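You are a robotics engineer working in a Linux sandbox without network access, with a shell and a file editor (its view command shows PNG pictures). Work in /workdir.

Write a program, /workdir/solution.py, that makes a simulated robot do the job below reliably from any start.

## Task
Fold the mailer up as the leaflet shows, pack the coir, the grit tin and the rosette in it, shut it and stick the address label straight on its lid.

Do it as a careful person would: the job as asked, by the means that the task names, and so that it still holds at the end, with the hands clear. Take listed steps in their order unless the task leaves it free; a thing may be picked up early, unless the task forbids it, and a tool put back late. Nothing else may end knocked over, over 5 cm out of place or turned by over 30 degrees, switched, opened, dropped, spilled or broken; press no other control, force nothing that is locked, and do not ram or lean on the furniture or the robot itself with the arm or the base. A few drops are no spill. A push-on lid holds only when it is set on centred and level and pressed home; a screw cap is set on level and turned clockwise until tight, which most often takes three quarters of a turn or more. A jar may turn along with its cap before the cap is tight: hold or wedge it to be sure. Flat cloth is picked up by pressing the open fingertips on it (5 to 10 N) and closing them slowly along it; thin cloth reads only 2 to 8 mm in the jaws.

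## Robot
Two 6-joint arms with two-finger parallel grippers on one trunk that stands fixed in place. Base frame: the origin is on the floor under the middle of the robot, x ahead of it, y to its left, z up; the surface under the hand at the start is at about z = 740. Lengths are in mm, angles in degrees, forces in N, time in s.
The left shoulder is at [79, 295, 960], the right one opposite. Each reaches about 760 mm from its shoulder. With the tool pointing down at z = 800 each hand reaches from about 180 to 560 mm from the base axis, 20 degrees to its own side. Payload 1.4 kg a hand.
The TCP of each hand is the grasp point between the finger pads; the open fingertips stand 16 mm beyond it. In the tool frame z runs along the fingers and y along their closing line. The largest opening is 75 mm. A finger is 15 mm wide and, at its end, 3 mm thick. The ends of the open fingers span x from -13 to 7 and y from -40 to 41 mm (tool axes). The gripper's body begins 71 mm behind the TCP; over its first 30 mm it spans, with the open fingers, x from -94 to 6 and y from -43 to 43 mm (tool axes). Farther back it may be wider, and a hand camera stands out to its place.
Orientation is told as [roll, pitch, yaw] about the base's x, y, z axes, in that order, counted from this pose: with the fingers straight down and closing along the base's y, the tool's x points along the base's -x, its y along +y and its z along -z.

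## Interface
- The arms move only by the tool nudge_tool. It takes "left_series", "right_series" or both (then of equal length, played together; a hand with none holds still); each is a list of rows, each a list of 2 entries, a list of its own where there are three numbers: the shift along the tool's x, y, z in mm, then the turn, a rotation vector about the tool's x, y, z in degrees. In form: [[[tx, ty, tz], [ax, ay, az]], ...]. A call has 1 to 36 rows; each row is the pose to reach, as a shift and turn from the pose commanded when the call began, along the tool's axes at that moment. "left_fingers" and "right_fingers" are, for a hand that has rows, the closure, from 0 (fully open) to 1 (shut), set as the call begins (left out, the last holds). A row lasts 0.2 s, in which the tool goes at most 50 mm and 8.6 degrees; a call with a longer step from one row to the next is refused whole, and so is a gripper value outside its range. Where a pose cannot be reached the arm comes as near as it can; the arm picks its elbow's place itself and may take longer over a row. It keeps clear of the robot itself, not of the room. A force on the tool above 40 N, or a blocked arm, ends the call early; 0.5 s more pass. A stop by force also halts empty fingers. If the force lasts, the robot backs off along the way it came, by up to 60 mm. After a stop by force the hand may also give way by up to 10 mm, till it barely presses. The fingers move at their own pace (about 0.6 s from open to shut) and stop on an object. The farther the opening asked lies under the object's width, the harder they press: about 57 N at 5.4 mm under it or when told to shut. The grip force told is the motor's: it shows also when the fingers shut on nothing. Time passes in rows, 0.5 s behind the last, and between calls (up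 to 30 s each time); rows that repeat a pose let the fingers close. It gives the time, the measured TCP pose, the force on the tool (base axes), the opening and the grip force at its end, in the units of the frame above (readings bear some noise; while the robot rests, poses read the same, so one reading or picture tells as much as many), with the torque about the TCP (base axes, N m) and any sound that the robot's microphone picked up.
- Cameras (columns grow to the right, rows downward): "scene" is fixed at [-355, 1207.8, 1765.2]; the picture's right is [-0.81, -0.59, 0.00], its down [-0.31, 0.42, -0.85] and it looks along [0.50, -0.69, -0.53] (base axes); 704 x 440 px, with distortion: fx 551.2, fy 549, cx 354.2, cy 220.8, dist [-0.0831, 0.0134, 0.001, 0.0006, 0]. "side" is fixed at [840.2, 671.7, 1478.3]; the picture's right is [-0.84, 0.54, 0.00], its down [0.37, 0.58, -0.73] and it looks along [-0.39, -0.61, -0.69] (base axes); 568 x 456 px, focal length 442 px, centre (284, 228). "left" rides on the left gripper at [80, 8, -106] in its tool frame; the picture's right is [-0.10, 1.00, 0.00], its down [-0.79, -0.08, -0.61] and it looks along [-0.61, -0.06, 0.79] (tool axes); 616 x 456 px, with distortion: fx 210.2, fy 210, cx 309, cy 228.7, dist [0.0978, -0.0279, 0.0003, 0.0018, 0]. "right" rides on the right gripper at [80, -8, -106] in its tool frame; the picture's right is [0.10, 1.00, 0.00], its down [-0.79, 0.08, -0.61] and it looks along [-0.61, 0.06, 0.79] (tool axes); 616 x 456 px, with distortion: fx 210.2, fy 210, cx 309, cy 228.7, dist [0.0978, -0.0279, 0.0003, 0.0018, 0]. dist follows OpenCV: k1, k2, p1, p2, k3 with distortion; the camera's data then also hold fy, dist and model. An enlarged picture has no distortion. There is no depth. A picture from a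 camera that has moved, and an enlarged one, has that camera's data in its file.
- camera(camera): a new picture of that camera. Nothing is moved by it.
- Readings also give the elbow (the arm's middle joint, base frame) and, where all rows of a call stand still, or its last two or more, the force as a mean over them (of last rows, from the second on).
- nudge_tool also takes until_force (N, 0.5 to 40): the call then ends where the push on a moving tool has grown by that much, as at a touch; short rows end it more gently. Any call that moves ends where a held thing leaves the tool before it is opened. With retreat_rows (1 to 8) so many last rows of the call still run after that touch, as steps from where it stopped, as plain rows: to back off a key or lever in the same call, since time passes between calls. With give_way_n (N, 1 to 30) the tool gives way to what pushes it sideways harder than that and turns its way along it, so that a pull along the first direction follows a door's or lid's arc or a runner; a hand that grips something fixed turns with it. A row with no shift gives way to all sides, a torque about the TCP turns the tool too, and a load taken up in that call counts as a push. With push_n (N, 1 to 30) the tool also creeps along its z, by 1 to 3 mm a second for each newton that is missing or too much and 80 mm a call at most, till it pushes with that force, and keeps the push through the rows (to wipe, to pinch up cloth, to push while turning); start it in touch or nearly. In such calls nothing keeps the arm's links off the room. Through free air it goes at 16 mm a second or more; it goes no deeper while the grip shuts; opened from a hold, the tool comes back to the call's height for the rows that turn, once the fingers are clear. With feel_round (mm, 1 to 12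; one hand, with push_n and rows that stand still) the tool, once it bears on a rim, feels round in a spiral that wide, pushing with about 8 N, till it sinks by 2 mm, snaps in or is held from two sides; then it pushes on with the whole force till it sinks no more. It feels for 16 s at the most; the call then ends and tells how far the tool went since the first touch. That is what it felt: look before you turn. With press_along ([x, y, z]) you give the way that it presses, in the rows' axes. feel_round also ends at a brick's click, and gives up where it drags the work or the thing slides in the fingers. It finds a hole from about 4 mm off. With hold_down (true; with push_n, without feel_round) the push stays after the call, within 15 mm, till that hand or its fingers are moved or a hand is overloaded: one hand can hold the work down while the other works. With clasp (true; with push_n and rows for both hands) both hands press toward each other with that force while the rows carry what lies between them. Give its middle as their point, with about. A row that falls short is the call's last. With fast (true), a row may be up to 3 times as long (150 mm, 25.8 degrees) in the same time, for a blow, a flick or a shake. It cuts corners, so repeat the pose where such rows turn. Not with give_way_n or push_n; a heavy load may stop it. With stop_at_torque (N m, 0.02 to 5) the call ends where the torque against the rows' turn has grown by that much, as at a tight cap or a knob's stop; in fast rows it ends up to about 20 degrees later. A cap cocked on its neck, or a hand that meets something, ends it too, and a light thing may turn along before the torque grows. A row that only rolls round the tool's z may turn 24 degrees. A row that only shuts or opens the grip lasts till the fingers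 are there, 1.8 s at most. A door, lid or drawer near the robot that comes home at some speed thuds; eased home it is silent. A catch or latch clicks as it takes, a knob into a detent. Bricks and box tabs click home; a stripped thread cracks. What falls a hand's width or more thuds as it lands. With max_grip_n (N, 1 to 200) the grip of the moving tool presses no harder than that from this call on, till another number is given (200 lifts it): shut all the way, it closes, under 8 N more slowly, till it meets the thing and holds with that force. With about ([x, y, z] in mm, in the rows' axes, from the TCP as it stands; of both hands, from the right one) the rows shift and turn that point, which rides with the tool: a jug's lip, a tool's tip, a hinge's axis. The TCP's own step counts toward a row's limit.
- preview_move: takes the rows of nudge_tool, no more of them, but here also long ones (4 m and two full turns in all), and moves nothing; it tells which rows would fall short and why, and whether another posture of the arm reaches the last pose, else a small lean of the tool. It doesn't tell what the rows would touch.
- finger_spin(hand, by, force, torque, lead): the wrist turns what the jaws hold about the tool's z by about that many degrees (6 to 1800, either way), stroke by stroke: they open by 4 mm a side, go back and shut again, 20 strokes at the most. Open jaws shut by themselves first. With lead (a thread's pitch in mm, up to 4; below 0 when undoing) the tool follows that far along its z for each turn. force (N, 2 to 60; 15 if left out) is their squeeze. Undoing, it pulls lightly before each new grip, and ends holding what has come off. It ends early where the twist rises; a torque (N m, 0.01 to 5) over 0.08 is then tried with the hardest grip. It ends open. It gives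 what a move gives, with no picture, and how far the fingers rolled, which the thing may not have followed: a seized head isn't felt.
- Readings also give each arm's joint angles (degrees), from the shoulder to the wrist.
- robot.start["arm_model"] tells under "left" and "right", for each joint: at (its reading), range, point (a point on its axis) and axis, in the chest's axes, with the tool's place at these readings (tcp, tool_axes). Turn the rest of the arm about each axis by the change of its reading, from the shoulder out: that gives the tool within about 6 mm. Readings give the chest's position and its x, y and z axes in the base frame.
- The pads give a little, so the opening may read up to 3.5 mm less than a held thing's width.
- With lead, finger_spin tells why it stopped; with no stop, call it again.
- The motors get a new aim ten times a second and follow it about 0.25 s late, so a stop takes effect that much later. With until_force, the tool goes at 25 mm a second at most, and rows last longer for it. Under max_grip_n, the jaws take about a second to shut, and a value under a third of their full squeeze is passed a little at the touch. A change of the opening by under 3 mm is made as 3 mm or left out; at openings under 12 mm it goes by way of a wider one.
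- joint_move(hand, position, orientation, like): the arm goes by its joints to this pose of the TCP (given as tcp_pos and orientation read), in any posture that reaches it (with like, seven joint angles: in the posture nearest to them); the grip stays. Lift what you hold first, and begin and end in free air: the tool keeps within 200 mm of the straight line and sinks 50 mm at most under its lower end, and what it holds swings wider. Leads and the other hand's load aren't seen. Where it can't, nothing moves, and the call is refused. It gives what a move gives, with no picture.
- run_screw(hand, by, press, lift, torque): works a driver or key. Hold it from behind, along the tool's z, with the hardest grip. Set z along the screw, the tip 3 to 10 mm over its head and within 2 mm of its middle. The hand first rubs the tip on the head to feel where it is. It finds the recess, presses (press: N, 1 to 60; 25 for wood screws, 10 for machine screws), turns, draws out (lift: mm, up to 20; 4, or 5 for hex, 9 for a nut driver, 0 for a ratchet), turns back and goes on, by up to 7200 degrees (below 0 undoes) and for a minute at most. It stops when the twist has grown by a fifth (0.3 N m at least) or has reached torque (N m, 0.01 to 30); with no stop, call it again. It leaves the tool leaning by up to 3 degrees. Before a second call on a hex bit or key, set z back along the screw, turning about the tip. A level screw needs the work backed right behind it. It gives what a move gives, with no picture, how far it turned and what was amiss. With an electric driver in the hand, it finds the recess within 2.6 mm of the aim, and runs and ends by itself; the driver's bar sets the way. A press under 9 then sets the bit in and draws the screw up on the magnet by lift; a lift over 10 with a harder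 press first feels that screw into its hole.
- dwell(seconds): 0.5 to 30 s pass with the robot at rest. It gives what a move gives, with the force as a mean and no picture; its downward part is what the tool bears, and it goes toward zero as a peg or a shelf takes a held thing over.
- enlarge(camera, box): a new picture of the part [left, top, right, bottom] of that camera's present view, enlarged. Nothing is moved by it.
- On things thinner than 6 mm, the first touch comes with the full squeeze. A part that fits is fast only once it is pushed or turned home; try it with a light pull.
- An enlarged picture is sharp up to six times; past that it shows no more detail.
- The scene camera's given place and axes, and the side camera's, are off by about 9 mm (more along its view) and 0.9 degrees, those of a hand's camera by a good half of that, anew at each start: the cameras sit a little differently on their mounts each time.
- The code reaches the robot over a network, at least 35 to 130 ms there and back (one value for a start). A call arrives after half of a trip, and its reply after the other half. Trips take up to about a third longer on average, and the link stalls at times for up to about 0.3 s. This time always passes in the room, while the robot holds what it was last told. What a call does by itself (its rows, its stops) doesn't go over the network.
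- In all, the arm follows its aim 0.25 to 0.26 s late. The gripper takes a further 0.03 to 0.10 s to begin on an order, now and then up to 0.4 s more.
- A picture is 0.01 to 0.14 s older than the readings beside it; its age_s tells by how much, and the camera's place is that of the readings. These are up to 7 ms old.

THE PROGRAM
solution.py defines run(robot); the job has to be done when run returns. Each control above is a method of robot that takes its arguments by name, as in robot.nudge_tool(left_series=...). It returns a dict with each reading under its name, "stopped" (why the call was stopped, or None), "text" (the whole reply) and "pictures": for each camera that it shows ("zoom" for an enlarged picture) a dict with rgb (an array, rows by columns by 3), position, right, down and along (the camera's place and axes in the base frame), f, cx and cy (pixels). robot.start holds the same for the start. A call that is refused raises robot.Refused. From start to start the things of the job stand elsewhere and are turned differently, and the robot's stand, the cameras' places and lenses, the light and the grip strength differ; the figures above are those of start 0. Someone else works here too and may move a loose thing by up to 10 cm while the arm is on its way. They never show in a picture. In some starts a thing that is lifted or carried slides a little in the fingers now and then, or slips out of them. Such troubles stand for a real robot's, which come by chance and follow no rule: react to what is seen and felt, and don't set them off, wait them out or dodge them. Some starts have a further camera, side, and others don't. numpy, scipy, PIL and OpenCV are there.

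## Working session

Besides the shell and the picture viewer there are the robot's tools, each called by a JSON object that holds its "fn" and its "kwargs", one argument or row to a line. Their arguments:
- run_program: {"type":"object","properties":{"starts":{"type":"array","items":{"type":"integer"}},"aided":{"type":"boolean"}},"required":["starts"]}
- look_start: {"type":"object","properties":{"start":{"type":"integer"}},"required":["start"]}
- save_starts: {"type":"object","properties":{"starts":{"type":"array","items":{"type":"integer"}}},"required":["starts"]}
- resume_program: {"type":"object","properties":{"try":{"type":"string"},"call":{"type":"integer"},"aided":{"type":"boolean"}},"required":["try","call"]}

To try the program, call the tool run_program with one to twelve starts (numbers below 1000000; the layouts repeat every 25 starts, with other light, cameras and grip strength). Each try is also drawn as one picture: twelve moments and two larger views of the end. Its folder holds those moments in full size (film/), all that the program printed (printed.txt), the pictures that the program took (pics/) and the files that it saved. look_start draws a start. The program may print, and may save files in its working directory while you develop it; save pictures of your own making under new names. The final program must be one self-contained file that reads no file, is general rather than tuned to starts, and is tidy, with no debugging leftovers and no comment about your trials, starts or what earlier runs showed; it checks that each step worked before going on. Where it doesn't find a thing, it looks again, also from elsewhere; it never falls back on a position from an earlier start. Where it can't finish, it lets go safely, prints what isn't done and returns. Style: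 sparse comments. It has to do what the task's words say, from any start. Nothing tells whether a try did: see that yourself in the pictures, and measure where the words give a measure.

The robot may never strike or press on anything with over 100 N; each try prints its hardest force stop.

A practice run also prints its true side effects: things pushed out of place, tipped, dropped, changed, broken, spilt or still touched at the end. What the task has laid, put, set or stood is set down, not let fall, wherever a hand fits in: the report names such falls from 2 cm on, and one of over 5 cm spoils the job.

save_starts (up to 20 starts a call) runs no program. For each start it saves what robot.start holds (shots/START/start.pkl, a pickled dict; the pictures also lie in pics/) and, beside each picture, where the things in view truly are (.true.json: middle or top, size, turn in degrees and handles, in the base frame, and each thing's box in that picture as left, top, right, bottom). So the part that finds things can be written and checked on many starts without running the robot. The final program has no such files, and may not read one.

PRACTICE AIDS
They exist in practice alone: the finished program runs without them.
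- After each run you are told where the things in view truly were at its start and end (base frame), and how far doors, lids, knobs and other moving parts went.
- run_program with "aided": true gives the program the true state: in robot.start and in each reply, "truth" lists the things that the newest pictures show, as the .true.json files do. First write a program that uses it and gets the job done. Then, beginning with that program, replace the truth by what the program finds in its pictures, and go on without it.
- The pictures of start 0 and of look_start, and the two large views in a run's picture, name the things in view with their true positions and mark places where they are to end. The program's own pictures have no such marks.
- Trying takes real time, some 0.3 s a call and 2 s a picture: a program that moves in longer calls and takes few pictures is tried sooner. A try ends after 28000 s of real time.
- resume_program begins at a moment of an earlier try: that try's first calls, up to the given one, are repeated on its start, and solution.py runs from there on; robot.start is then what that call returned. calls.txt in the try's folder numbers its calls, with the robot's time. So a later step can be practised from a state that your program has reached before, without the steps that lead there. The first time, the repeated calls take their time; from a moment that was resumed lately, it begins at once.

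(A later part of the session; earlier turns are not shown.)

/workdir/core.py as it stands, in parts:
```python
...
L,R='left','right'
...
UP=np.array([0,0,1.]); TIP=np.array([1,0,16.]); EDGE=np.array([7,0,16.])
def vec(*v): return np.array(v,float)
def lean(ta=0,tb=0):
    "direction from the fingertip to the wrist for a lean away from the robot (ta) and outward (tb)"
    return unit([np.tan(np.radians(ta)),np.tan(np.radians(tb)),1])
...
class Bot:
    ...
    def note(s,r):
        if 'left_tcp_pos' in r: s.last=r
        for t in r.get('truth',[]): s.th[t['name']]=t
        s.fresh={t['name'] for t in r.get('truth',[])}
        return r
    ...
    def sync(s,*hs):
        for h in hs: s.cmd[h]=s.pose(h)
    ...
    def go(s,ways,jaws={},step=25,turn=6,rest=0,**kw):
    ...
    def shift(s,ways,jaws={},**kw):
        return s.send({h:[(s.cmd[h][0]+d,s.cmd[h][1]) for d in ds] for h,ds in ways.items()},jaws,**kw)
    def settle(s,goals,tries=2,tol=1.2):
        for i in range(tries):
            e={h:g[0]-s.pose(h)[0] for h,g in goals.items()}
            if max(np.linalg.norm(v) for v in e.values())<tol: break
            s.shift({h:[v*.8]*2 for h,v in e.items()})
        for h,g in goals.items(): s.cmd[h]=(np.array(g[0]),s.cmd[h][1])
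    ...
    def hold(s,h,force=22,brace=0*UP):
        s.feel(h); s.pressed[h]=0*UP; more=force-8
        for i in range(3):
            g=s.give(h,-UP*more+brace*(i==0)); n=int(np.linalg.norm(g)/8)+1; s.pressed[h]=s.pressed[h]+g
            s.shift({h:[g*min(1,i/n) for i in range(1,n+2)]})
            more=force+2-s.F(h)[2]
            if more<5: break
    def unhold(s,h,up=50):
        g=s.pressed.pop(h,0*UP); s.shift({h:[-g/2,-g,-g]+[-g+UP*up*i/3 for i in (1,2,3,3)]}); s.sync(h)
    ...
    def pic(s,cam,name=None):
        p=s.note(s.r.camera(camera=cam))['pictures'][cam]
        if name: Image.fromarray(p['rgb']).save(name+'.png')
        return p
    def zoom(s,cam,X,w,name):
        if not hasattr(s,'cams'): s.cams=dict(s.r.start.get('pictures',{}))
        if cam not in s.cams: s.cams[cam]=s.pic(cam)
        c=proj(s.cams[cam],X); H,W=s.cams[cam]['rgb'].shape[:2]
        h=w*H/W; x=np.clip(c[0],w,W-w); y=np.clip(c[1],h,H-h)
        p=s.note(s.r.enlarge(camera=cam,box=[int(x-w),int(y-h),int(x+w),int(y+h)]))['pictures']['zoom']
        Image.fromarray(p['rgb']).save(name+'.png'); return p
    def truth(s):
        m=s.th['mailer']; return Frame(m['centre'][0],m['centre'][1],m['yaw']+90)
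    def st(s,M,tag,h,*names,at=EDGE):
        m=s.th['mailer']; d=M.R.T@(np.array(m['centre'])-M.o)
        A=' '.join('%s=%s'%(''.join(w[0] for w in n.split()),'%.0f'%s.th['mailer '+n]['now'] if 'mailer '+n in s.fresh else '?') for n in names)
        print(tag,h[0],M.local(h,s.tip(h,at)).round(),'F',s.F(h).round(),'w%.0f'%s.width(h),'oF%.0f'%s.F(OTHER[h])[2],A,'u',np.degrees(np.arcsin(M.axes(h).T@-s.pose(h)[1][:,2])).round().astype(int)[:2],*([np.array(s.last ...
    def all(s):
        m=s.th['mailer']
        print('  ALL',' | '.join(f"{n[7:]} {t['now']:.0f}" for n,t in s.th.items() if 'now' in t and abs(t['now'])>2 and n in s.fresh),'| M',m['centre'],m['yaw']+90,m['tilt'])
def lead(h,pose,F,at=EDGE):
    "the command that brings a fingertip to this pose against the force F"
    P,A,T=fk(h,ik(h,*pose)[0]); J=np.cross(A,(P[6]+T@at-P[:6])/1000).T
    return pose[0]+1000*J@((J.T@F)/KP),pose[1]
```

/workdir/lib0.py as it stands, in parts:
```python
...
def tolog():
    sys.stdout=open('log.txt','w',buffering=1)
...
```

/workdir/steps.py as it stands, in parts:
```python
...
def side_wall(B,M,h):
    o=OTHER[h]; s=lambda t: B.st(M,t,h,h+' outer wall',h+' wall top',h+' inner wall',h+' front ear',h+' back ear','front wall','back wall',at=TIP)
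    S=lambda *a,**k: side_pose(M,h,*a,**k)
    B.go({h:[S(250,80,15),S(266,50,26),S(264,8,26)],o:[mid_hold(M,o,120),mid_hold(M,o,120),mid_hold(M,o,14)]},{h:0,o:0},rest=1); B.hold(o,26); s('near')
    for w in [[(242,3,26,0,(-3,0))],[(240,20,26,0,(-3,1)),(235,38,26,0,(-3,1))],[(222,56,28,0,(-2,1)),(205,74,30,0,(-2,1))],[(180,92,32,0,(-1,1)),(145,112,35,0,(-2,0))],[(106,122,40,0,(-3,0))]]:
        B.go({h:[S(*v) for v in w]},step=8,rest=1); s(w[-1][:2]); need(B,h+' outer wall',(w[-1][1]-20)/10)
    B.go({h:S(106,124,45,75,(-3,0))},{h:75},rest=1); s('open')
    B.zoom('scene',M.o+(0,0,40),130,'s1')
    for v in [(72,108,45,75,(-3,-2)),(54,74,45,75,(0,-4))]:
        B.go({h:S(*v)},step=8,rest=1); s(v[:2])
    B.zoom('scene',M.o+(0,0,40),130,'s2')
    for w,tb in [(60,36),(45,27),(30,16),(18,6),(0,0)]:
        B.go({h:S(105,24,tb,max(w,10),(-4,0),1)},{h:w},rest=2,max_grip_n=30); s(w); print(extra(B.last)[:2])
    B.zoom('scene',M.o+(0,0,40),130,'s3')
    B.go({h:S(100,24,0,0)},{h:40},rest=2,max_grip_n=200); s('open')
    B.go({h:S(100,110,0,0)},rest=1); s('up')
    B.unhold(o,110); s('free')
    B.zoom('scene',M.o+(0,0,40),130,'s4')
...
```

```bash
cd /workdir && cat lib0.py && cat model.py && cat solution.py && cat vis.py && cat lg && cat cat.py
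```

```text
import numpy as np, json, pickle, os, sys
from PIL import Image
from scipy.spatial.transform import Rotation as Rot
R0=np.diag([-1.,1,-1])
def ori2R(o): return Rot.from_euler('xyz',o,degrees=True).as_matrix()@R0
def R2ori(R): return Rot.from_matrix(R@R0).as_euler('xyz',degrees=True)
def rv(v): return Rot.from_rotvec(np.radians(v)).as_matrix()
def logR(R): return np.degrees(Rot.from_matrix(R).as_rotvec())
np.set_printoptions(precision=1,suppress=True,linewidth=150)
from vis import proj
SG={'left':1,'right':-1}
LIM=np.array([[-148,173],[-88,118],[2,175],[-88,88],[2,178],[-118,118.]])
def unit(v):
    v=np.asarray(v,float); return v/np.linalg.norm(v)
def fk(h,q):
    s=SG[h]
    P=np.array([[60,300*s,919],[80,300*s,960],[80,300*s,1224],[325,300*s,1284],[325,300*s,1210],[325,300*s,1174.7],[281,300*s,1043.7]],float)
    A=np.array([[0,0,-s],[0,1,0],[0,1,0],[0,1,0],[s,0,0],[0,0,s]],float); T=R0.copy()
    dq=np.array(q,float)-[0,0,90,90,90,0]
    for i in range(6):
        R=rv(A[i]*dq[i]); P[i+1:]=P[i]+(P[i+1:]-P[i])@R.T; A[i+1:]=A[i+1:]@R.T; T=R@T
    return P,A,T
def ik(h,p,R):
    s=SG[h]; W=np.asarray(p,float)+R@[-44,0,-166.3]-[60,300*s,960]
    az=np.arctan2(W[1],W[0]); Rz=rv([0,0,np.degrees(az)]); W=Rz.T@W; T=Rz.T@R
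    z=T[:,2]; pitch=np.arctan2(-z[0],-z[2]); side=np.arcsin(np.clip(z[1],-1,1))
    X=W[0]-20+74*np.sin(pitch); Z=W[2]+74*np.cos(pitch)
    L1,L2=264,np.hypot(245,60); D=np.hypot(X,Z)
    c=(D*D-L1*L1-L2*L2)/(2*L1*L2); e=np.arccos(np.clip(c,-1,1))
    q2=np.arctan2(X,Z)-np.arctan2(L2*np.sin(e),L1+L2*np.cos(e)); q3=e+np.arctan2(60,245)
    M=(rv([0,np.degrees(pitch),0])@rv([np.degrees(side),0,0])).T@T@R0
    q=np.degrees([-s*az,q2,q3,np.pi+pitch-q2-q3,np.pi/2+s*side,s*np.arctan2(M[1,0],M[0,0])])
    m=min((q-LIM[:,0]).min(),(LIM[:,1]-q).min(),(L1+L2-D)*.5)
    return q,m
def toolR(z,x):
    z=unit(z); x=unit(x-z*np.dot(x,z)); return np.stack([x,np.cross(z,x),z],1)
class Bot:
    def __init__(s,robot):
        s.r=robot; s.last=robot.start; s.cmd={}; s.th={}; s.note(robot.start)
        for h in SG: s.sync(h)
    def note(s,r):
        if 'left_tcp_pos' in r: s.last=r
        for t in r.get('truth',[]): s.th[t['name']]=t
        return r
    def pose(s,h): return np.array(s.last[h+'_tcp_pos']),ori2R(s.last[h+'_orientation'])
    def F(s,h): return np.array(s.last.get(h+'_mean force',s.last[h+'_wrist_force']))
    def sync(s,h): s.cmd[h]=s.pose(h)
    def go(s,step=25,turn=6,hold=0,grip={},**kw):
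        ways={h:kw.pop(h) for h in SG if h in kw}
        ways={h:[s.cmd[h]]+[(np.array(p,float),R) for p,R in (w if isinstance(w,list) else [w])] for h,w in ways.items()}
        rows={h:[] for h in ways}
        for k in range(1,max(len(w) for w in ways.values())):
            seg={h:(w[min(k-1,len(w)-1)],w[min(k,len(w)-1)]) for h,w in ways.items()}
            n=max(int(np.ceil(max(np.linalg.norm(b[0]-a[0])/step,np.linalg.norm(logR(a[1].T@b[1]))/turn,1e-3))) for a,b in seg.values())
            for h,(a,b) in seg.items():
                d=logR(a[1].T@b[1])
                rows[h]+=[(a[0]+(b[0]-a[0])*i/n,a[1]@rv(d*i/n)) for i in range(1,n+1)]
        for h in rows: rows[h]+=[rows[h][-1]]*hold
        N=len(next(iter(rows.values())))
        for i in range(0,N,36):
            a=dict(kw)
            for h in rows:
                p0,Rc=s.cmd[h]
                a[h+'_series']=[[(Rc.T@(p-p0)).round(3).tolist(),logR(Rc.T@R).round(3).tolist()] for p,R in rows[h][i:i+36]]
                if h in grip: a[h+'_fingers']=float(grip[h])
            r=s.note(s.r.nudge_tool(**a))
            for h in rows: s.cmd[h]=rows[h][i:i+36][-1]
            for h in rows:
                if h+' hand out of reach' in r['text']: print('  SHORT',extra(r)); s.sync(h)
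            if r['stopped']:
                print('  STOP',r['stopped'])
                for h in rows: s.sync(h)
                break
        return r
    def show(s,tag,*hs):
        for h in hs or SG:
            p,R=s.pose(h)
            print(f"{tag} t={s.last['time_s']} {h} p={p} err={p-s.cmd[h][0]} rot={logR(R@s.cmd[h][1].T)} F={s.F(h)} w={s.last[h+'_grip_width']}")
    def angles(s,*keys):
        print('   ',' | '.join(f"{n[7:]} {t['now']:.0f}" for n,t in s.th.items() if 'now' in t and (any(k in n for k in keys) if keys else abs(t['now'])>1.5)),'| M',s.th['mailer']['centre'],s.th['mailer']['yaw'],s.th['mailer']['tilt'])
    def zoom(s,cam,X,w,name):
        c=proj(s.r.start['pictures'][cam] if cam in s.r.start.get('pictures',{}) else s.pic(cam),X)
        H,W=(440,704) if cam=='scene' else (456,568)
        h=w*H/W; x=np.clip(c[0],w,W-w); y=np.clip(c[1],h,H-h)
        r=s.note(s.r.enlarge(camera=cam,box=[int(x-w),int(y-h),int(x+w),int(y+h)]))
        p=r['pictures']['zoom']; Image.fromarray(p['rgb']).save(name+'.png'); return p
    def pic(s,cam,name=None):
        p=s.note(s.r.camera(camera=cam))['pictures'][cam]
        if name: Image.fromarray(p['rgb']).save(name+'.png')
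        return p
TIP=np.array([1,0,16.])
class Frame:
    def __init__(s,B):
        m=B.th['mailer']; s.o=np.array([m['centre'][0],m['centre'][1],740.]); s.R=rv([0,0,m['yaw']+90])
    def __call__(s,tip,z=(0,0,-1),x=(-1,0,0),at=TIP):
        R=s.R@toolR(z,np.array(x,float)); return s.o+s.R@np.array(tip,float)-R@at,R
    def tip(s,B,h,at=TIP):
        p,R=B.pose(h); return s.R.T@(p+R@at-s.o)
def sd(a): return np.sin(np.radians(a))
def cd(a): return np.cos(np.radians(a))
def tolog():
    sys.stdout=open('log.txt','w',buffering=1)
def extra(r):
    return [l for l in r['text'].split('\n') if not l.startswith(('left_','right_','chest','time_s','left joints','right joints'))]
CAM={'left':dict(position=[80,8,-106],right=unit([-.1,1,0]),down=unit([-.79,-.08,-.61]),along=unit([-.61,-.06,.79]),f=210.2,cx=309,cy=228.7,dist=[.0978,-.0279,.0003,.0018,0]),
     'right':dict(position=[80,-8,-106],right=unit([.1,1,0]),down=unit([-.79,.08,-.61]),along=unit([-.61,.06,.79]),f=210.2,cx=309,cy=228.7,dist=[.0978,-.0279,.0003,.0018,0])}
def hzoom(B,h,at,w,name):
    c=proj(CAM[h],at); hh=w*456/616
    r=B.note(B.r.enlarge(camera=h,box=[int(c[0]-w),int(c[1]-hh),int(c[0]+w),int(c[1]+hh)]))
    p=r['pictures']['zoom']; Image.fromarray(p['rgb']).save(name+'.png'); return p
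def touch(B,h,force=6,depth=25,d=(0,0,-1)):
    p,R=B.cmd[h]; o=sys.stdout; sys.stdout=open(os.devnull,'w')
    r=B.go(**{h:(p+np.array(d)*depth,R)},step=3,until_force=force); sys.stdout=o
    if not r['stopped']: print('  no touch')
    return r
def shift(B,h,d,**k):
    p,R=B.cmd[h]; return B.go(**{h:(p+np.array(d),R)},**k)
def press(B,h,force=18):
    touch(B,h,8)
    for i in range(4):
        f=B.F(h)[2]
        if f>force-2: break
        shift(B,h,(0,0,-min(4,(force-f)/3)),hold=1)
def lean(ta=0,tb=0):
    "tool z for a hand leaning ta deg away from the robot and tb deg to the left"
    return -unit([np.tan(np.radians(ta)),np.tan(np.radians(tb)),1])
def ang(B,*names): return [B.th['mailer '+n]['now'] if 'mailer '+n in B.th else None for n in names]
def mpose(B,M):
    m=B.th['mailer']; return np.r_[M.R.T@(np.array(m['centre'])-M.o),m['yaw']+90-np.degrees(np.arctan2(M.R[1,0],M.R[0,0])),m['tilt']]
def pin(B,h,force=20,d=(0,0,-1),rows=8):
    R=B.cmd[h][1]
    r=B.note(B.r.nudge_tool(**{h+'_series':[[[0,0,0],[0,0,0]]]*rows},push_n=force,press_along=(R.T@unit(d)).round(4).tolist(),hold_down=True))
    B.sync(h); return r
def rel(B,h,ds,along=None,**kw):
    "rows as base-frame shifts from the present command"
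    p,R=B.cmd[h]
    if along is not None: kw['press_along']=(R.T@unit(along)).round(4).tolist()
    r=B.note(B.r.nudge_tool(**{h+'_series':[[(R.T@np.array(d,float)).round(3).tolist(),[0,0,0]] for d in ds]},**kw))
    B.cmd[h]=(p+ds[-1],R)
    if r['stopped']: print('  STOP',r['stopped']); B.sync(h)
    return r
KP=np.array([280,400,400,25,15,10.])
def give(B,h,F,at=TIP):
    "command shift that makes the point at of the tool push with F"
    q=np.array(B.last[h+'_joint angles'])[[0,1,3,4,5,6]]; P,A,T=fk(h,q)
    J=np.cross(A,(P[6]+T@at-P[:6])/1000).T
    return 1000*J@((J.T@np.array(F,float))/KP)
def hold(B,h,force=15,d=(0,0,-1),side=(0,0,0)):
    rel(B,h,[(0,0,0)]*7,d,push_n=4)
    g=give(B,h,unit(d)*(force-4)+side); n=int(np.linalg.norm(g)/8)+1
    rel(B,h,[g*min(1,i/n) for i in range(1,n+2)]); B.held=getattr(B,'held',{}); B.held[h]=g
def unhold(B,h,up=40):
    g=getattr(B,'held',{}).get(h,np.zeros(3)); rel(B,h,[-g/2,-g]+[-g+(0,0,up*i/3) for i in (1,2,3,3)]); B.sync(h)
def settle(B,h,pose,n=2,**k):
    for i in range(n):
        p,R=B.pose(h); e=pose[0]-p
        if np.linalg.norm(e)<1: break
        rel(B,h,[e,e],**k)
    B.cmd[h]=(np.array(pose[0]),B.cmd[h][1])
from core import *
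from scipy.spatial import ConvexHull
# flat outlines (a,b) for the left half; name: parent, hinge point, hinge axis, polygon
def sym(P): return P+[(a,-b) for a,b in P[::-1]]
PARTS={
 'base':(None,None,None,sym([(-64,103),(64,103)])),
 'front':('base',(-64,0),(0,1,0),sym([(-133.5,100),(-64,100)])),
 'back':('base',(64,0),(0,-1,0),sym([(64,100),(133,100)])),
 'lid':('back',(133,0),(0,-1,0),sym([(133,93),(258,93)])),
 'tuck':('lid',(258,0),(0,-1,0),sym([(258,87),(300,87),(312,83),(318,75),(320,64)]))}
for s,k in ((1,'L'),(-1,'R')):
    m=lambda P:[(a,s*b) for a,b in P]
    PARTS.update({
    'fe'+k:('front',(0,s*100),(s,0,0),m([(-67,100),(-67,157),(-71,161),(-116,161),(-128.5,136),(-131,100)])),
    'be'+k:('back',(0,s*100),(s,0,0),m([(67,100),(67,157),(71,161),(116,161),(128.5,136),(131,100)])),
    'wing'+k:('lid',(0,s*93),(s,0,0),m([(136,93),(136,100),(143,118),(160,137),(188,154),(230,154),(251,93)])),
    'outer'+k:('base',(0,s*103),(s,0,0),m([(-67,103),(67,103),(67,172),(-67,172)])),
    'top'+k:('outer'+k,(0,s*172),(s,0,0),m([(-63,172),(63,172),(63,179),(-63,179)])),
    'inner'+k:('top'+k,(0,s*179),(s,0,0),m([(-62,179),(62,179),(58.5,247),(-58.5,247)]))})
def place(name,A):
    par,p,ax,_=PARTS[name]
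    if par is None: return np.eye(3),vec(0,0,1.5)
    Rp,tp=place(par,A); Rk=rv(vec(*ax)*A.get(name,A.get(name[:-1],0))); p=vec(*p,0)
    return Rp@Rk,tp+Rp@(p-Rk@p)
_g={}
def grid(name):
    if name not in _g:
        P=np.array(PARTS[name][3],np.float32); lo,hi=P.min(0),P.max(0)
        G=[(a,b) for a in np.arange(lo[0],hi[0],4) for b in np.arange(lo[1],hi[1],4) if cv2.pointPolygonTest(P,(float(a),float(b)),False)>0]
        for u,v in zip(P,np.roll(P,1,0)): G+=list(np.linspace(u,v,int(np.linalg.norm(u-v)/2)+2))
        _g[name]=np.c_[np.array(G),np.zeros(len(G))]
    return _g[name]
def cloud(name,A): Rk,t=place(name,A); return grid(name)@Rk.T+t
def box(x,y,z): return np.array([(a,b,c) for a in x for b in y for c in z],float)
def pieces(w):
    y=w/2; out={}
    for s,k in ((1,'+'),(-1,'-')):
        a=[(7,0,16),(7,2.5,16),(-5,0,16),(-5,2.5,16),(7,0,-10),(7,7.5,-10),(-26,0,-10),(-26,7.5,-10)]
        b=[(7,0,-10),(7,7.5,-10),(-26,0,-10),(-26,7.5,-10),(7,0,-52),(7,24,-52),(-52,16,-33),(-52,0,-33),(-72,0,-52),(-72,24,-52)]
        out['tip'+k]=(np.array(a,float)+(0,y,0))*(1,s,1); out['fin'+k]=(np.array(b,float)+(0,y,0))*(1,s,1)
        out['root'+k]=(box((-98,7),(0,24),(-62,-52))+(0,y,0))*(1,s,1)
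    out['body']=box((-97,5),(-42,42),(-87,-62)); out['cam']=box((70,100),(-23,23),(-125,-95)); out['stalk']=box((-14,85),(-8,8),(-150,-120))
    out['neck']=box((-74,-14),(-30,30),(-200,-87)); out['motor']=box((-110,-14),(-30,30),(-200,-140))
    return out
_h={}
def clear(pose,w,A,M,names=None,lim=12):
    if w not in _h: _h[w]={k:ConvexHull(P).equations for k,P in pieces(w).items()}
    p,T=pose; res=[]
    for n in names or PARTS:
        X=(cloud(n,A)@M.R.T+M.o-p)@T
        d={k:(X@E[:,:3].T+E[:,3]).max(1).min()-1.5 for k,E in _h[w].items()}
        res+=[(v,n,k) for k,v in d.items() if v<lim]
    return sorted(res)
def report(tag,h,pose,w,A,M,lim=12):
    q,m=ik(h,*pose); X=np.concatenate(list(pieces(w).values()))@pose[1].T+pose[0]; Y=(X-M.o)@M.axes(h)
    low=X[X[:,2]<850]; l75=Y[Y[:,2]<80]
    seen=set(); c=[]
    for v,n,k in clear(pose,w,A,M,lim=lim):
        if (n,k[:3]) not in seen: seen.add((n,k[:3])); c.append('%s/%s %.0f'%(n,k,v))
    print(tag,'m%.0f'%m,q.round().astype(int),'z%.0f x%.0f b%.0f'%(Y[:,2].min(),low[:,0].min() if len(low) else 999,l75[:,1].max() if len(l75) else 0),' '.join(c))
_s={}
def skin(w):
    if w not in _s:
        out={}
        for k,P in pieces(w).items():
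            H=ConvexHull(P); G=[]
            for a,b,c in P[H.simplices]:
                n=int(max(np.linalg.norm(b-a),np.linalg.norm(c-a))/9)+1
                G+=[a+(b-a)*i/n+(c-a)*j/n for i in range(n+1) for j in range(n+1-i)]
            out[k]=np.unique(np.round(G),axis=0)
        _s[w]=(np.concatenate(list(out.values())),np.concatenate([[k]*len(v) for k,v in out.items()]))
    return _s[w]
def gap(pa,wa,pb,wb):
    from scipy.spatial import cKDTree
    (A,na),(Bq,nb)=skin(wa),skin(wb)
    d,j=cKDTree(Bq@pb[1].T+pb[0]).query(A@pa[1].T+pa[0]); i=d.argmin()
    return round(d[i]),str(na[i]),str(nb[j[i]])
def balls(h,pose):
    v=[28,-48,-26,54,-4,52,42,-89,44]
    q,m=ik(h,*pose); P,A,T=fk(h,q); x4=A[4]*SG[h]; z4=unit(P[3]-P[4]); p=pose[0]; S=[]
    def cap(a,b,rad,n): S.extend(np.r_[a+(b-a)*t,rad] for t in np.linspace(0,1,n))
    cap(P[2],P[3],v[0],10); cap(P[3],P[3]+x4*v[1]-z4*v[2],v[3],3); cap(P[4]+x4*v[4],P[4]+x4*v[5],v[6],4); cap(p+T@(-44,0,-166),p+T@(-44,0,v[7]),v[8],4)
    return np.array(S)
def arms(pl,pr):
    A,Bq=balls(L,pl),balls(R,pr)
    return round((np.linalg.norm(A[:,None,:3]-Bq[:,:3],axis=-1)-A[:,3:]-Bq[:,3]).min())
import sys; sys.path.insert(0,'/workdir')
from steps import *
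from lib0 import hzoom
def run(robot):
    tolog(); B=Bot(robot); B.pic('scene'); M=B.truth(); h=L
    s=lambda t: B.st(M,t,h,h+' outer wall',h+' wall top',h+' inner wall',at=TIP)
    S=lambda *a,**k: side_pose(M,h,*a,**k)
    B.go({h:S(264,8,26)}); B.settle({h:S(264,4,26)}); s('set')
    for i,v in enumerate([(242,3,26,0,(-3,0)),(241,10,26,0,(-3,1)),(240,17,26,0,(-3,1)),(238,24,26,0,(-3,1)),(236,31,26,0,(-3,1)),(235,38,26,0,(-3,1))]):
        B.go({h:S(*v)},step=8,rest=1); s(v[:2]); hzoom(B,h,(0,0,16),60,'s%d'%i)
import numpy as np, cv2, pickle
from PIL import Image
def proj(p,X):
    X=np.asarray(X,float); d=X-np.asarray(p['position'])
    x=d@np.asarray(p['right']); y=d@np.asarray(p['down']); z=d@np.asarray(p['along'])
    x=x/z; y=y/z
    if 'dist' in p:
        k1,k2,p1,p2,k3=p['dist']; r2=x*x+y*y; g=1+k1*r2+k2*r2*r2+k3*r2**3
        x,y=x*g+2*p1*x*y+p2*(r2+2*x*x), y*g+p1*(r2+2*y*y)+2*p2*x*y
    return np.stack([p['f']*x+p['cx'],p.get('fy',p['f'])*y+p['cy']],-1)
def rect(p,c,yaw,z,ur,vr,s):
    u=np.arange(ur[0],ur[1],1/s); v=np.arange(vr[1],vr[0],-1/s)
    U,V=np.meshgrid(u,v); a=np.radians(yaw)
    X=np.stack([c[0]+U*np.cos(a)-V*np.sin(a),c[1]+U*np.sin(a)+V*np.cos(a),U*0+z],-1)
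    m=proj(p,X).astype(np.float32)
    return cv2.remap(p['rgb'],m[...,0],m[...,1],cv2.INTER_CUBIC)
#!/bin/bash
d=$(ls -d /workdir/runs/* | tail -1); [ -n "$1" ] && d=$(ls -d /workdir/runs/$1_*)
cat $d/log.txt | cut -c1-260; grep -A12 Traceback $d/printed.txt | tail -8; tail -1 $d/calls.txt
import sys,glob
from PIL import Image
d=sorted(glob.glob('/workdir/runs/*'))[-1] if not sys.argv[1].isdigit() else glob.glob('/workdir/runs/%s_*'%sys.argv[1])[0]
names=[a for a in sys.argv[1:] if not a.isdigit()]
fs=[f for n in names for f in sorted(glob.glob(d+'/'+n+'.png'))]
ims=[Image.open(f) for f in fs]; n=len(ims); c=1 if n==1 else 2 if n<=4 else 3 if n<=9 else 4
w=min(704,1600//c); h=int(w*max(i.size[1]/i.size[0] for i in ims))
W=Image.new('RGB',(w*c,h*((n+c-1)//c)))
for j,i in enumerate(ims): W.paste(i.resize((w,int(w*i.size[1]/i.size[0])),Image.LANCZOS),((j%c)*w,(j//c)*h))
W.save('/workdir/v/a.png'); print(d,[f.split('/')[-1] for f in fs])
```

View /workdir/start0/pics/000_scene.png

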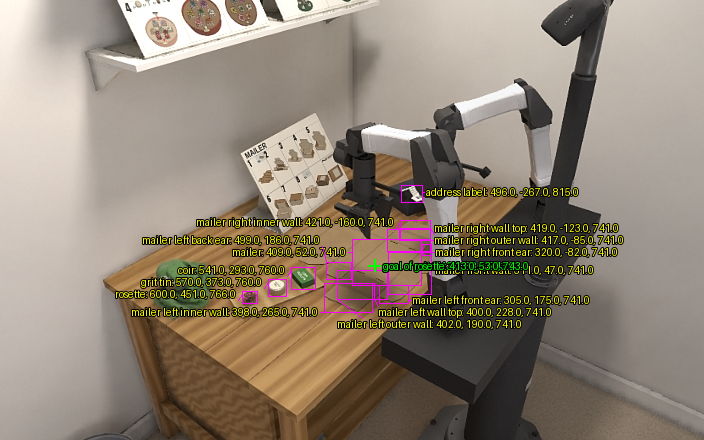

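```bash
cd /workdir && python3 cat.py 004 'z_leaf*' && ls runs/070_start15 && cat runs/070_start15/calls.txt | tail -30
```

```text
/workdir/runs/004_start7 ['z_leaf.png', 'z_leaf1.png', 'z_leaf2.png', 'z_leaf3.png', 'z_leaf4.png']
calls.txt
film
film.png
log.txt
pics
printed.txt
sleft.png
solution.py
sright.png
110 253.2 s nudge_tool
111 254.4 s nudge_tool
112 256.0 s nudge_tool
113 257.4 s nudge_tool
114 259.2 s nudge_tool
115 264.0 s nudge_tool
116 267.2 s nudge_tool
117 271.1 s nudge_tool
118 275.5 s nudge_tool
119 278.8 s nudge_tool
120 278.9 s camera
121 279.0 s enlarge
122 281.2 s nudge_tool
123 288.1 s nudge_tool
124 289.7 s nudge_tool
125 291.3 s nudge_tool
126 293.1 s nudge_tool
127 298.0 s nudge_tool
128 301.2 s nudge_tool
129 305.0 s nudge_tool
130 309.5 s nudge_tool
131 312.7 s nudge_tool
132 312.8 s enlarge
133 315.0 s nudge_tool
134 319.9 s nudge_tool
135 321.5 s nudge_tool
136 322.7 s nudge_tool
137 324.2 s nudge_tool
138 325.8 s nudge_tool
139 327.8 s nudge_tool
```

View /workdir/v/a.png

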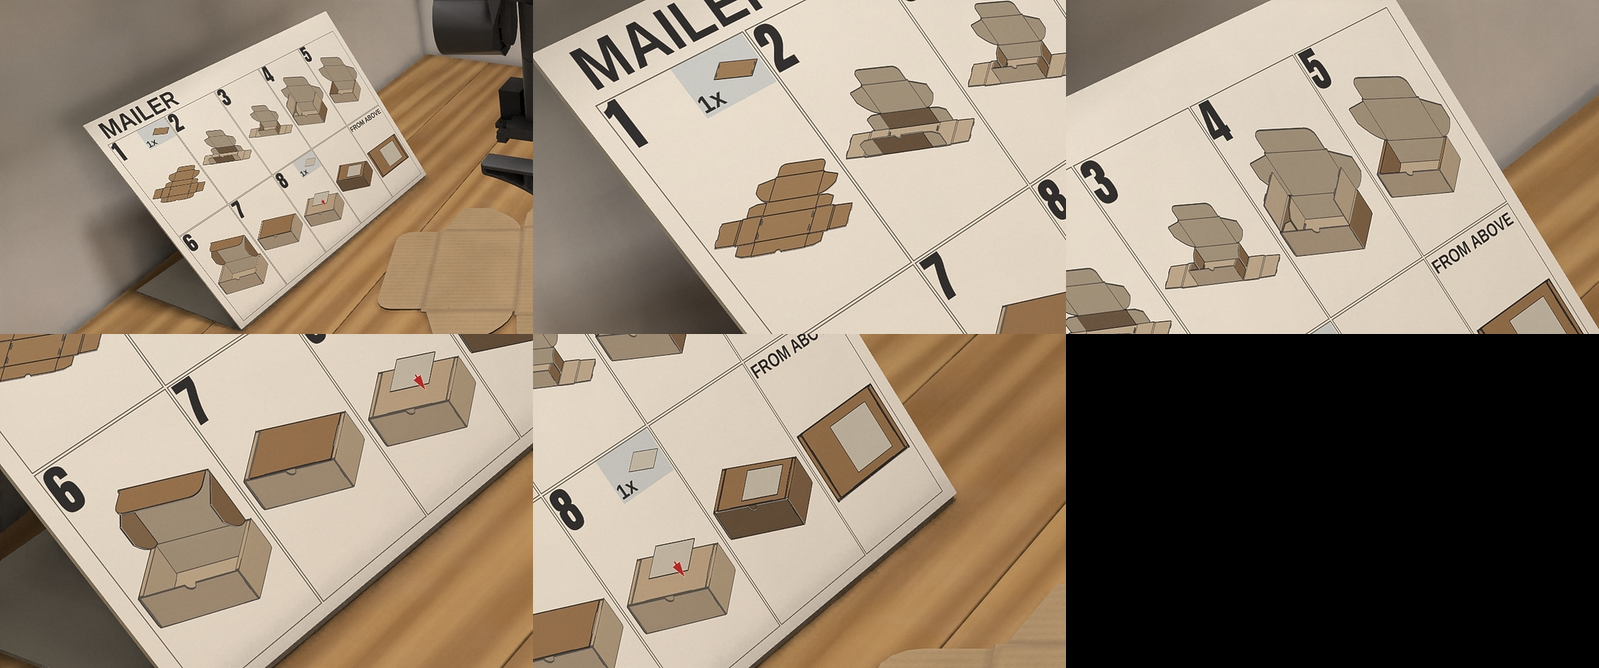

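```bash
cd /workdir && python3 - <<'E'
s=open('steps.py').read()
s=s.replace("""{h:0,o:0},rest=1); B.hold(o,26); s('near')
    for w in [[(242,3""","""{h:0,o:0},rest=1); B.hold(o,26); B.settle({h:S(264,4,26)}); s('near')
    for w in [[(242,3""")
open('steps.py','w').write(s)
E
cat > solution.py <<'E'
import sys; sys.path.insert(0,'/workdir')
from steps import *
def run(robot):
    tolog(); B=Bot(robot); B.pic('scene'); M=B.truth()
    side_wall(B,M,L); B.all()
E
```

```text
(no output)
```

{"fn": "resume_program", "kwargs": {
  "try": "070_start15",
  "call": 133,
  "aided": true
}}

```text
start 15: the program ran to its end; ended at 355 s after 28 calls; force stops 4, the hardest at 57 N; side effects: parcel left inner is still touched; picture: runs/072_start15/film.png
truly, at the start (base frame, mm): mailer middle [368.0, 19.0, 741.0], turned -91.0 degrees; coir middle [482.0, 425.0, 760.0], turned -83.0 degrees; mailer inside top [372.0, 19.0, 743.0], turned -91.0 degrees; grit tin middle [398.0, 415.0, 760.0], turned -83.0 degrees; rosette middle [315.0, 407.0, 766.0], turned -83.0 degrees; address label middle [375.0, -320.0, 815.0], turned -100.0 degrees; mailer right front ear middle [269.0, -109.0, 741.0], turned to -0.0 degrees (shut 90.0, open 0.0); mailer front wall middle [269.0, 20.0, 741.0], turned to 0.0 degrees (shut 90.0, open 0.0); mailer right outer wall middle [366.0, -119.0, 741.0], turned to 0.0 degrees (shut 90.0, open 0.0); mailer right wall top middle [365.0, -157.0, 741.0], turned to 0.0 degrees (shut 90.0, open 0.0); mailer right inner wall middle [365.0, -194.0, 741.0], turned to 0.0 degrees (shut 90.0, open 0.0); mailer left front ear middle [272.0, 149.0, 741.0], turned to -0.0 degrees (shut 90.0, open 0.0); mailer right back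 ear middle [463.0, -111.0, 741.0], turned to 0.0 degrees (shut 90.0, open 0.0); mailer back wall middle [466.0, 18.0, 741.0], turned to -0.0 degrees (shut 90.0, open 0.0); mailer left outer wall middle [369.0, 157.0, 741.0], turned to 0.0 degrees (shut 90.0, open 0.0); goods board middle [398.0, 415.0, 744.0], turned -83.0 degrees
truly, at the end (base frame, mm): mailer middle [380.0, 33.0, 741.0], turned -87.0 degrees; coir middle [482.0, 425.0, 760.0], turned -83.0 degrees; mailer inside top [384.0, 33.0, 743.0], turned -87.0 degrees; grit tin middle [398.0, 415.0, 760.0], turned -83.0 degrees; rosette middle [315.0, 407.0, 766.0], turned -83.0 degrees; address label middle [375.0, -320.0, 815.0], turned -100.0 degrees; mailer left inner wall middle [375.0, 128.0, 832.0], turned to 71.3 degrees (shut 90.0, open 0.0); mailer left wall top middle [373.0, 156.0, 811.0], turned to 3.6 degrees (shut 90.0, open 0.0); mailer left front ear middle [321.0, 134.0, 784.0], turned to 81.2 degrees (shut 90.0, open 0.0); mailer left outer wall middle [374.0, 146.0, 775.0], turned to 73.4 degrees (shut 90.0, open 0.0); mailer left back ear middle [426.0, 140.0, 784.0], turned to 81.5 degrees (shut 90.0, open 0.0); mailer right front ear middle [332.0, -79.0, 783.0], turned to 71.6 degrees (shut 90.0, open 0.0); mailer front wall middle [301.0, 28.0, 772.0], turned to 63.5 degrees (shut 90.0, open 0.0); mailer left lid wing middle [495.0, 158.0, 860.0], turned to -0.1 degrees (shut 90.0, open 0.0); mailer right back ear middle [440.0, -74.0, 783.0], turned to 69.5 degrees (shut 90.0, open 0.0); mailer back wall middle [459.0, 37.0, 773.0], turned to 64.6 degrees (shut 90.0, open 0.0)
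truly, parts that move: mailer right front ear turns from 90 (shut) to 0 (open) degrees: -0 at the start, -6.1 to 141.2 on the way, 71.6 at the end; mailer front wall turns from 90 (shut) to 0 (open) degrees: 0 at the start, 0 to 74.4 on the way, 63.5 at the end; mailer right outer wall turns from 90 (shut) to 0 (open) degrees: 0 at the start, 0 to 0.7 on the way, 0.2 at the end; mailer right wall top turns from 90 (shut) to 0 (open) degrees: 0 at the start, -1.5 to 0 on the way, -1.2 at the end; mailer right inner wall turns from 90 (shut) to 0 (open) degrees: 0 at the start, 0 to 10.8 on the way, 10.8 at the end; mailer left front ear turns from 90 (shut) to 0 (open) degrees: -0 at the start, -6.1 to 145.9 on the way, 81.2 at the end; mailer right back ear turns from 90 (shut) to 0 (open) degrees: 0 at the start, -1.1 to 137.3 on the way, 69.5 at the end; mailer back wall turns from 90 (shut) to 0 (open) degrees: -0 at the start, -0 to 75.6 on the way, 64.6 at the end
```

```bash
cd /workdir && ./lg; python3 cat.py 's*'
```

```text
near l [ -8. 264.   4.] F [-2. -0.  2.] w0 oF25 low=0 lwt=0 liw=12 lfe=? lbe=? fw=62 bw=64 u [-10  24] M 0 0 1 r0 t0
(242, 3) l [-11. 241.   1.] F [ 3.  6. -3.] w0 oF24 low=0 lwt=-0 liw=12 lfe=74 lbe=? fw=62 bw=64 u [-9 23] M 0 0 1 r0 t0
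(235, 38) l [-11. 231.  35.] F [-1.  1. -4.] w0 oF25 low=6 lwt=6 liw=22 lfe=74 lbe=67 fw=62 bw=64 u [-9 23] M 0 0 1 r0 t0
(205, 74) l [-10. 203.  69.] F [-2.  2. -3.] w0 oF24 low=15 lwt=13 liw=35 lfe=74 lbe=67 fw=62 bw=64 u [-9 27] M 0 0 1 r0 t0
(145, 112) l [ -9. 143. 108.] F [ 4.  2. -2.] w0 oF24 low=55 lwt=10 liw=30 lfe=74 lbe=71 fw=62 bw=64 u [-10  32] M 0 0 1 r0 t0
(106, 122) l [ -9. 102. 119.] F [-4.  0. -1.] w0 oF25 low=75 lwt=9 liw=29 lfe=82 lbe=82 fw=62 bw=64 u [-10  38] M 0 0 1 r0 t0
open l [ -9. 128.  96.] F [-5. -0.  4.] w75 oF25 low=78 lwt=7 liw=26 lfe=83 lbe=84 fw=62 bw=64 u [-10  43] M 0 0 1 r0 t0
(72, 108) l [-10.  95.  82.] F [-0.  3.  3.] w75 oF24 low=92 lwt=9 liw=31 lfe=94 lbe=95 fw=62 bw=64 u [-9 44] M 0 0 1 r0 t0
(54, 74) l [-10.  80.  43.] F [-0.  2.  6.] w75 oF24 low=92 lwt=14 liw=77 lfe=96 lbe=96 fw=62 bw=64 u [-9 45] M 0 0 1 r0 t0
60 l [-11.  76.  44.] F [-4. 16. 12.] w62 oF24 low=93 lwt=7 liw=93 lfe=97 lbe=98 fw=62 bw=64 u [-9 35] M 0 0 1 r0 t0
[]
45 l [-12.  76.  44.] F [-4. 23. 28.] w57 oF24 low=93 lwt=7 liw=96 lfe=96 lbe=97 fw=63 bw=64 u [-8 28] M -0 -1 1 r0 t0
[]
  STOP stopped in row 3 (left hand): the force on the tool passed its limit at 52 N (the readings are from after the stop); the
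30 l [-11.  79.  49.] F [-1.  9. 24.] w52 oF7 low=93 lwt=6 liw=96 lfe=96 lbe=96 fw=63 bw=64 u [-8 25] M -0 -1 1 r0 t0
['stops so far: 1, the hardest at 52 N', 'stopped in row 3 (left hand): the force on the tool passed its limit at 52 N (the readings are from after the stop); the commanded pose is now the measured one']
  STOP stopped in row 3 (left hand): the force on the tool passed its limit at 41 N (the readings are from after the stop); the
18 l [-10.  77.  52.] F [-4.  6. 15.] w49 oF2 low=93 lwt=6 liw=97 lfe=96 lbe=96 fw=63 bw=64 u [-8 23] M 1 -4 1 r-1 t0
['stops so far: 2, the hardest at 52 N', 'stopped in row 3 (left hand): the force on the tool passed its limit at 41 N (the readings are from after the stop); the commanded pose is now the measured one']
  STOP stopped in row 4 (left hand): the force on the tool passed its limit at 54 N (the readings are from after the stop); the
0 l [-10.  77.  56.] F [-1.  6. 18.] w44 oF2 low=93 lwt=6 liw=97 lfe=96 lbe=96 fw=63 bw=64 u [-8 16] M 1 -4 1 r-1 t0
['stops so far: 3, the hardest at 54 N', 'stopped in row 4 (left hand): the force on the tool passed its limit at 54 N (the readings are from after the stop); the commanded pose is now the measured one']
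  STOP stopped in row 3 (left hand): the force on the tool passed its limit at 57 N (the readings are from after the stop); the
open l [-9. 77. 57.] F [ 0.  3. 13.] w46 oF0 low=94 lwt=7 liw=96 lfe=97 lbe=98 fw=64 bw=65 u [-8 13] M 1 -4 1 r-1 t0
up l [ -7.  99. 104.] F [-1.  2. -3.] w43 oF1 low=74 lwt=4 liw=71 lfe=82 lbe=82 fw=64 bw=65 u [-10   0] M 1 -5 1 r-1 t0
free l [ -9. 100. 105.] F [-1.  2. -2.] w43 oF-4 low=74 lwt=4 liw=71 lfe=81 lbe=82 fw=64 bw=65 u [-10  -1] M 1 -5 1 r-1 t0
  ALL left back ear 82 | back wall 65 | left outer wall 74 | right back ear 70 | left wall top 4 | left front ear 81 | left inner wall 71 | right front ear 72 | front wall 64 | M [380.0, 33.0, 741.0] 3.0 0
161 354.7 s enlarge
/workdir/runs/072_start15 ['s1.png', 's2.png', 's3.png', 's4.png']
```

View /workdir/v/a.png

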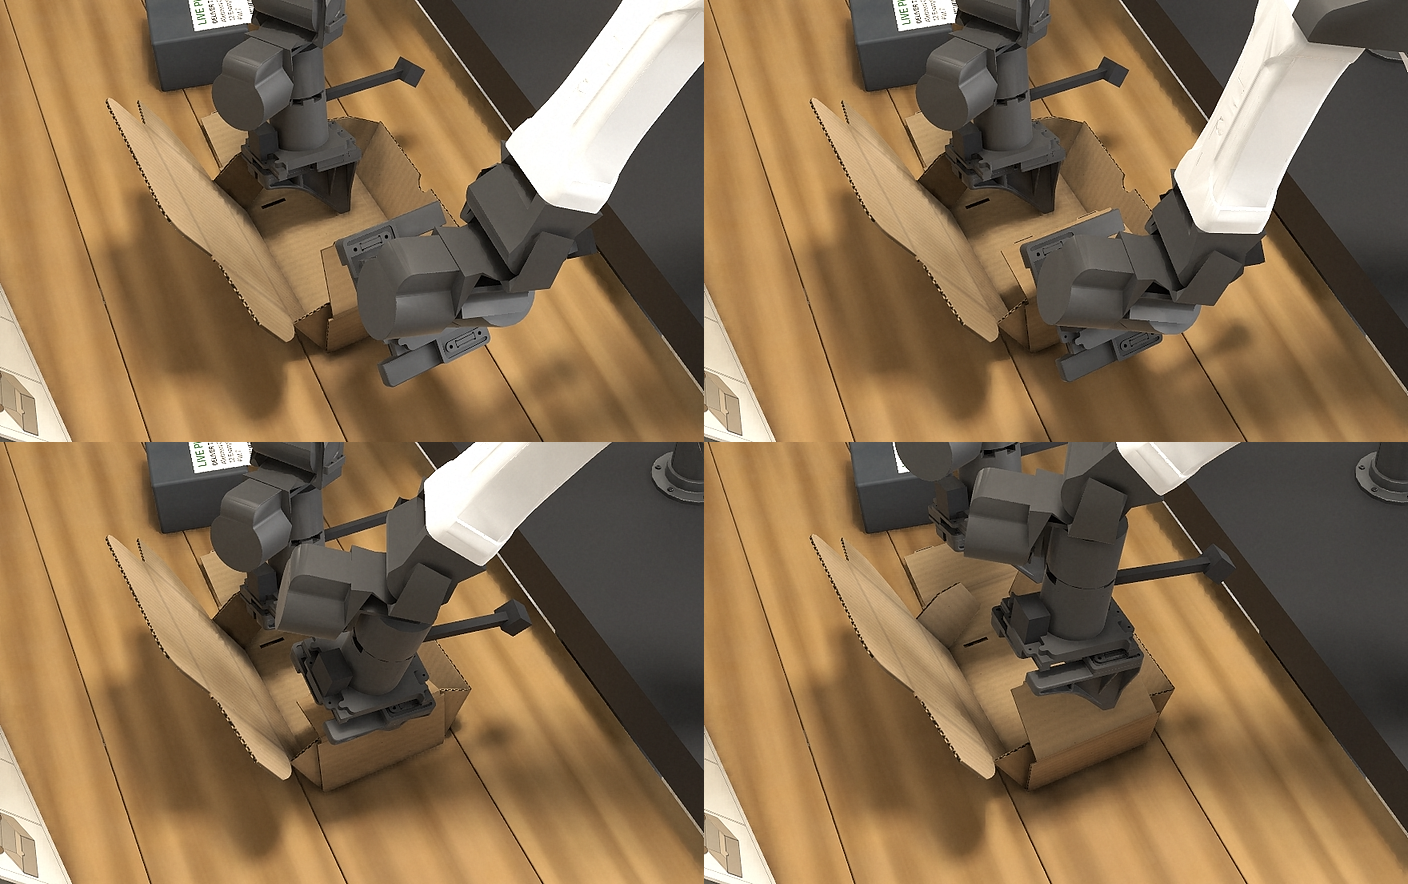

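```bash
cd /workdir && cat > solution.py <<'E'
import sys; sys.path.insert(0,'/workdir')
from steps import *
def run(robot):
    tolog(); B=Bot(robot); B.pic('scene'); M=B.truth(); B.all()
    s=lambda t: B.st(M,t,L,'front wall','back wall','left front ear','right front ear')
    def W(a,z,fa=0,fz=0,tb=15,az=0,b=34):
        c=vec(sd(az),cd(az),0)
        return lead(L,M(L,(a,b,z),lean(-18,tb),c,EDGE,pad=np.cross(UP,c)*15),M.R@(fa,0,fz))
    H=lambda z: M(R,(20,10,z),lean(-8,30),(-sd(20),cd(20),0))
    B.go({L:[W(-125,130),W(-125,60),W(-117,36)],R:[H(120),H(120),H(14)]},{L:30,R:0},rest=1); s('near')
    B.hold(R,26)
    for v in [(-97,33,6,3,20),(-78,42,6.5,2,25,10),(-64,48,6.3,0,30,25,30),(-38,45,5,-3,38,50,26),(-21,30,3.3,-4.7,38,55,26),(-15,20,2,-5.5,38,55,26),(-14,10,1,-7,38,55,26)]:
        B.go({L:W(*v)},step=6,rest=1); s(v[:2])
    B.zoom('scene',M.o+(0,0,40),130,'s1')
    B.unhold(R,90); s('free')
    for f in (8,14,20):
        B.shift({L:[0*UP]*6},push_n=f,along=-UP); s(f)
    B.zoom('scene',M.o+(0,0,40),130,'s2')
    B.sync(L)
    B.go({L:[W(*v) for v in [(-25,30,0,0,38,50,26),(-42,48,0,0,38,50,26),(-70,50,0,0,30,25,30),(-100,60,0,0,20),(-100,130)]]},step=15,rest=1); s('off')
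    B.note(B.r.dwell(seconds=20)); s('wait')
    B.zoom('scene',M.o+(0,0,40),130,'s3')
E
```

```text
(no output)
```

{"fn": "resume_program", "kwargs": {
  "try": "062_start15",
  "call": 73,
  "aided": true
}}

```text
start 15: the program ran to its end; ended at 234 s after 22 calls; force stops 0; side effects: none; picture: runs/073_start15/film.png
truly, at the start (base frame, mm): mailer middle [368.0, 19.0, 741.0], turned -91.0 degrees; coir middle [482.0, 425.0, 760.0], turned -83.0 degrees; mailer inside top [372.0, 19.0, 743.0], turned -91.0 degrees; grit tin middle [398.0, 415.0, 760.0], turned -83.0 degrees; rosette middle [315.0, 407.0, 766.0], turned -83.0 degrees; address label middle [375.0, -320.0, 815.0], turned -100.0 degrees; mailer right front ear middle [269.0, -109.0, 741.0], turned to -0.0 degrees (shut 90.0, open 0.0); mailer front wall middle [269.0, 20.0, 741.0], turned to 0.0 degrees (shut 90.0, open 0.0); mailer right outer wall middle [366.0, -119.0, 741.0], turned to 0.0 degrees (shut 90.0, open 0.0); mailer right wall top middle [365.0, -157.0, 741.0], turned to 0.0 degrees (shut 90.0, open 0.0); mailer right inner wall middle [365.0, -194.0, 741.0], turned to 0.0 degrees (shut 90.0, open 0.0); mailer left front ear middle [272.0, 149.0, 741.0], turned to -0.0 degrees (shut 90.0, open 0.0); mailer right back ear middle [463.0, -111.0, 741.0], turned to 0.0 degrees (shut 90.0, open 0.0); mailer back wall middle [466.0, 18.0, 741.0], turned to -0.0 degrees (shut 90.0, open 0.0); mailer left outer wall middle [369.0, 157.0, 741.0], turned to 0.0 degrees (shut 90.0, open 0.0); goods board middle [398.0, 415.0, 744.0], turned -83.0 degrees
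truly, at the end (base frame, mm): mailer middle [419.0, -5.0, 741.0], turned -90.0 degrees; coir middle [482.0, 425.0, 760.0], turned -83.0 degrees; mailer inside top [423.0, -5.0, 743.0], turned -90.0 degrees; grit tin middle [398.0, 415.0, 760.0], turned -83.0 degrees; rosette middle [315.0, 407.0, 766.0], turned -83.0 degrees; address label middle [375.0, -320.0, 815.0], turned -100.0 degrees; mailer front wall middle [358.0, -5.0, 776.0], turned to 95.3 degrees (shut 90.0, open 0.0); mailer back wall middle [496.0, -5.0, 774.0], turned to 68.8 degrees (shut 90.0, open 0.0); mailer lid middle [531.0, -5.0, 864.0], turned to -0.1 degrees (shut 90.0, open 0.0); mailer left front ear middle [340.0, 117.0, 776.0], turned to -39.8 degrees (shut 90.0, open 0.0); mailer right front ear middle [340.0, -128.0, 776.0], turned to -39.7 degrees (shut 90.0, open 0.0); mailer right lid wing middle [531.0, -123.0, 865.0], turned to 0.3 degrees (shut 90.0, open 0.0); mailer right back ear middle [496.0, -134.0, 772.0], turned to -1.0 degrees (shut 90.0, open 0.0); mailer right outer wall middle [420.0, -143.0, 742.0], turned to 0.4 degrees (shut 90.0, open 0.0); mailer left lid wing middle [530.0, 113.0, 865.0], turned to 1.9 degrees (shut 90.0, open 0.0); mailer left back ear middle [495.0, 124.0, 772.0], turned to -0.9 degrees (shut 90.0, open 0.0)
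truly, parts that move: mailer right front ear turns from 90 (shut) to 0 (open) degrees: -0 at the start, -78.1 to -0 on the way, -39.7 at the end; mailer front wall turns from 90 (shut) to 0 (open) degrees: 0 at the start, 0 to 161.5 on the way, 95.3 at the end; mailer right outer wall turns from 90 (shut) to 0 (open) degrees: 0 at the start, 0 to 0.4 on the way, 0.4 at the end; mailer right wall top turns from 90 (shut) to 0 (open) degrees: 0 at the start, -0.1 to 0 on the way, -0.1 at the end; mailer right inner wall turns from 90 (shut) to 0 (open) degrees: 0 at the start, 0 to 0 on the way, 0 at the end; mailer left front ear turns from 90 (shut) to 0 (open) degrees: -0 at the start, -78.1 to -0 on the way, -39.8 at the end; mailer right back ear turns from 90 (shut) to 0 (open) degrees: 0 at the start, -1.1 to 0 on the way, -1 at the end; mailer back wall turns from 90 (shut) to 0 (open) degrees: -0 at the start, -0 to 73.1 on the way, 68.8 at the end
```

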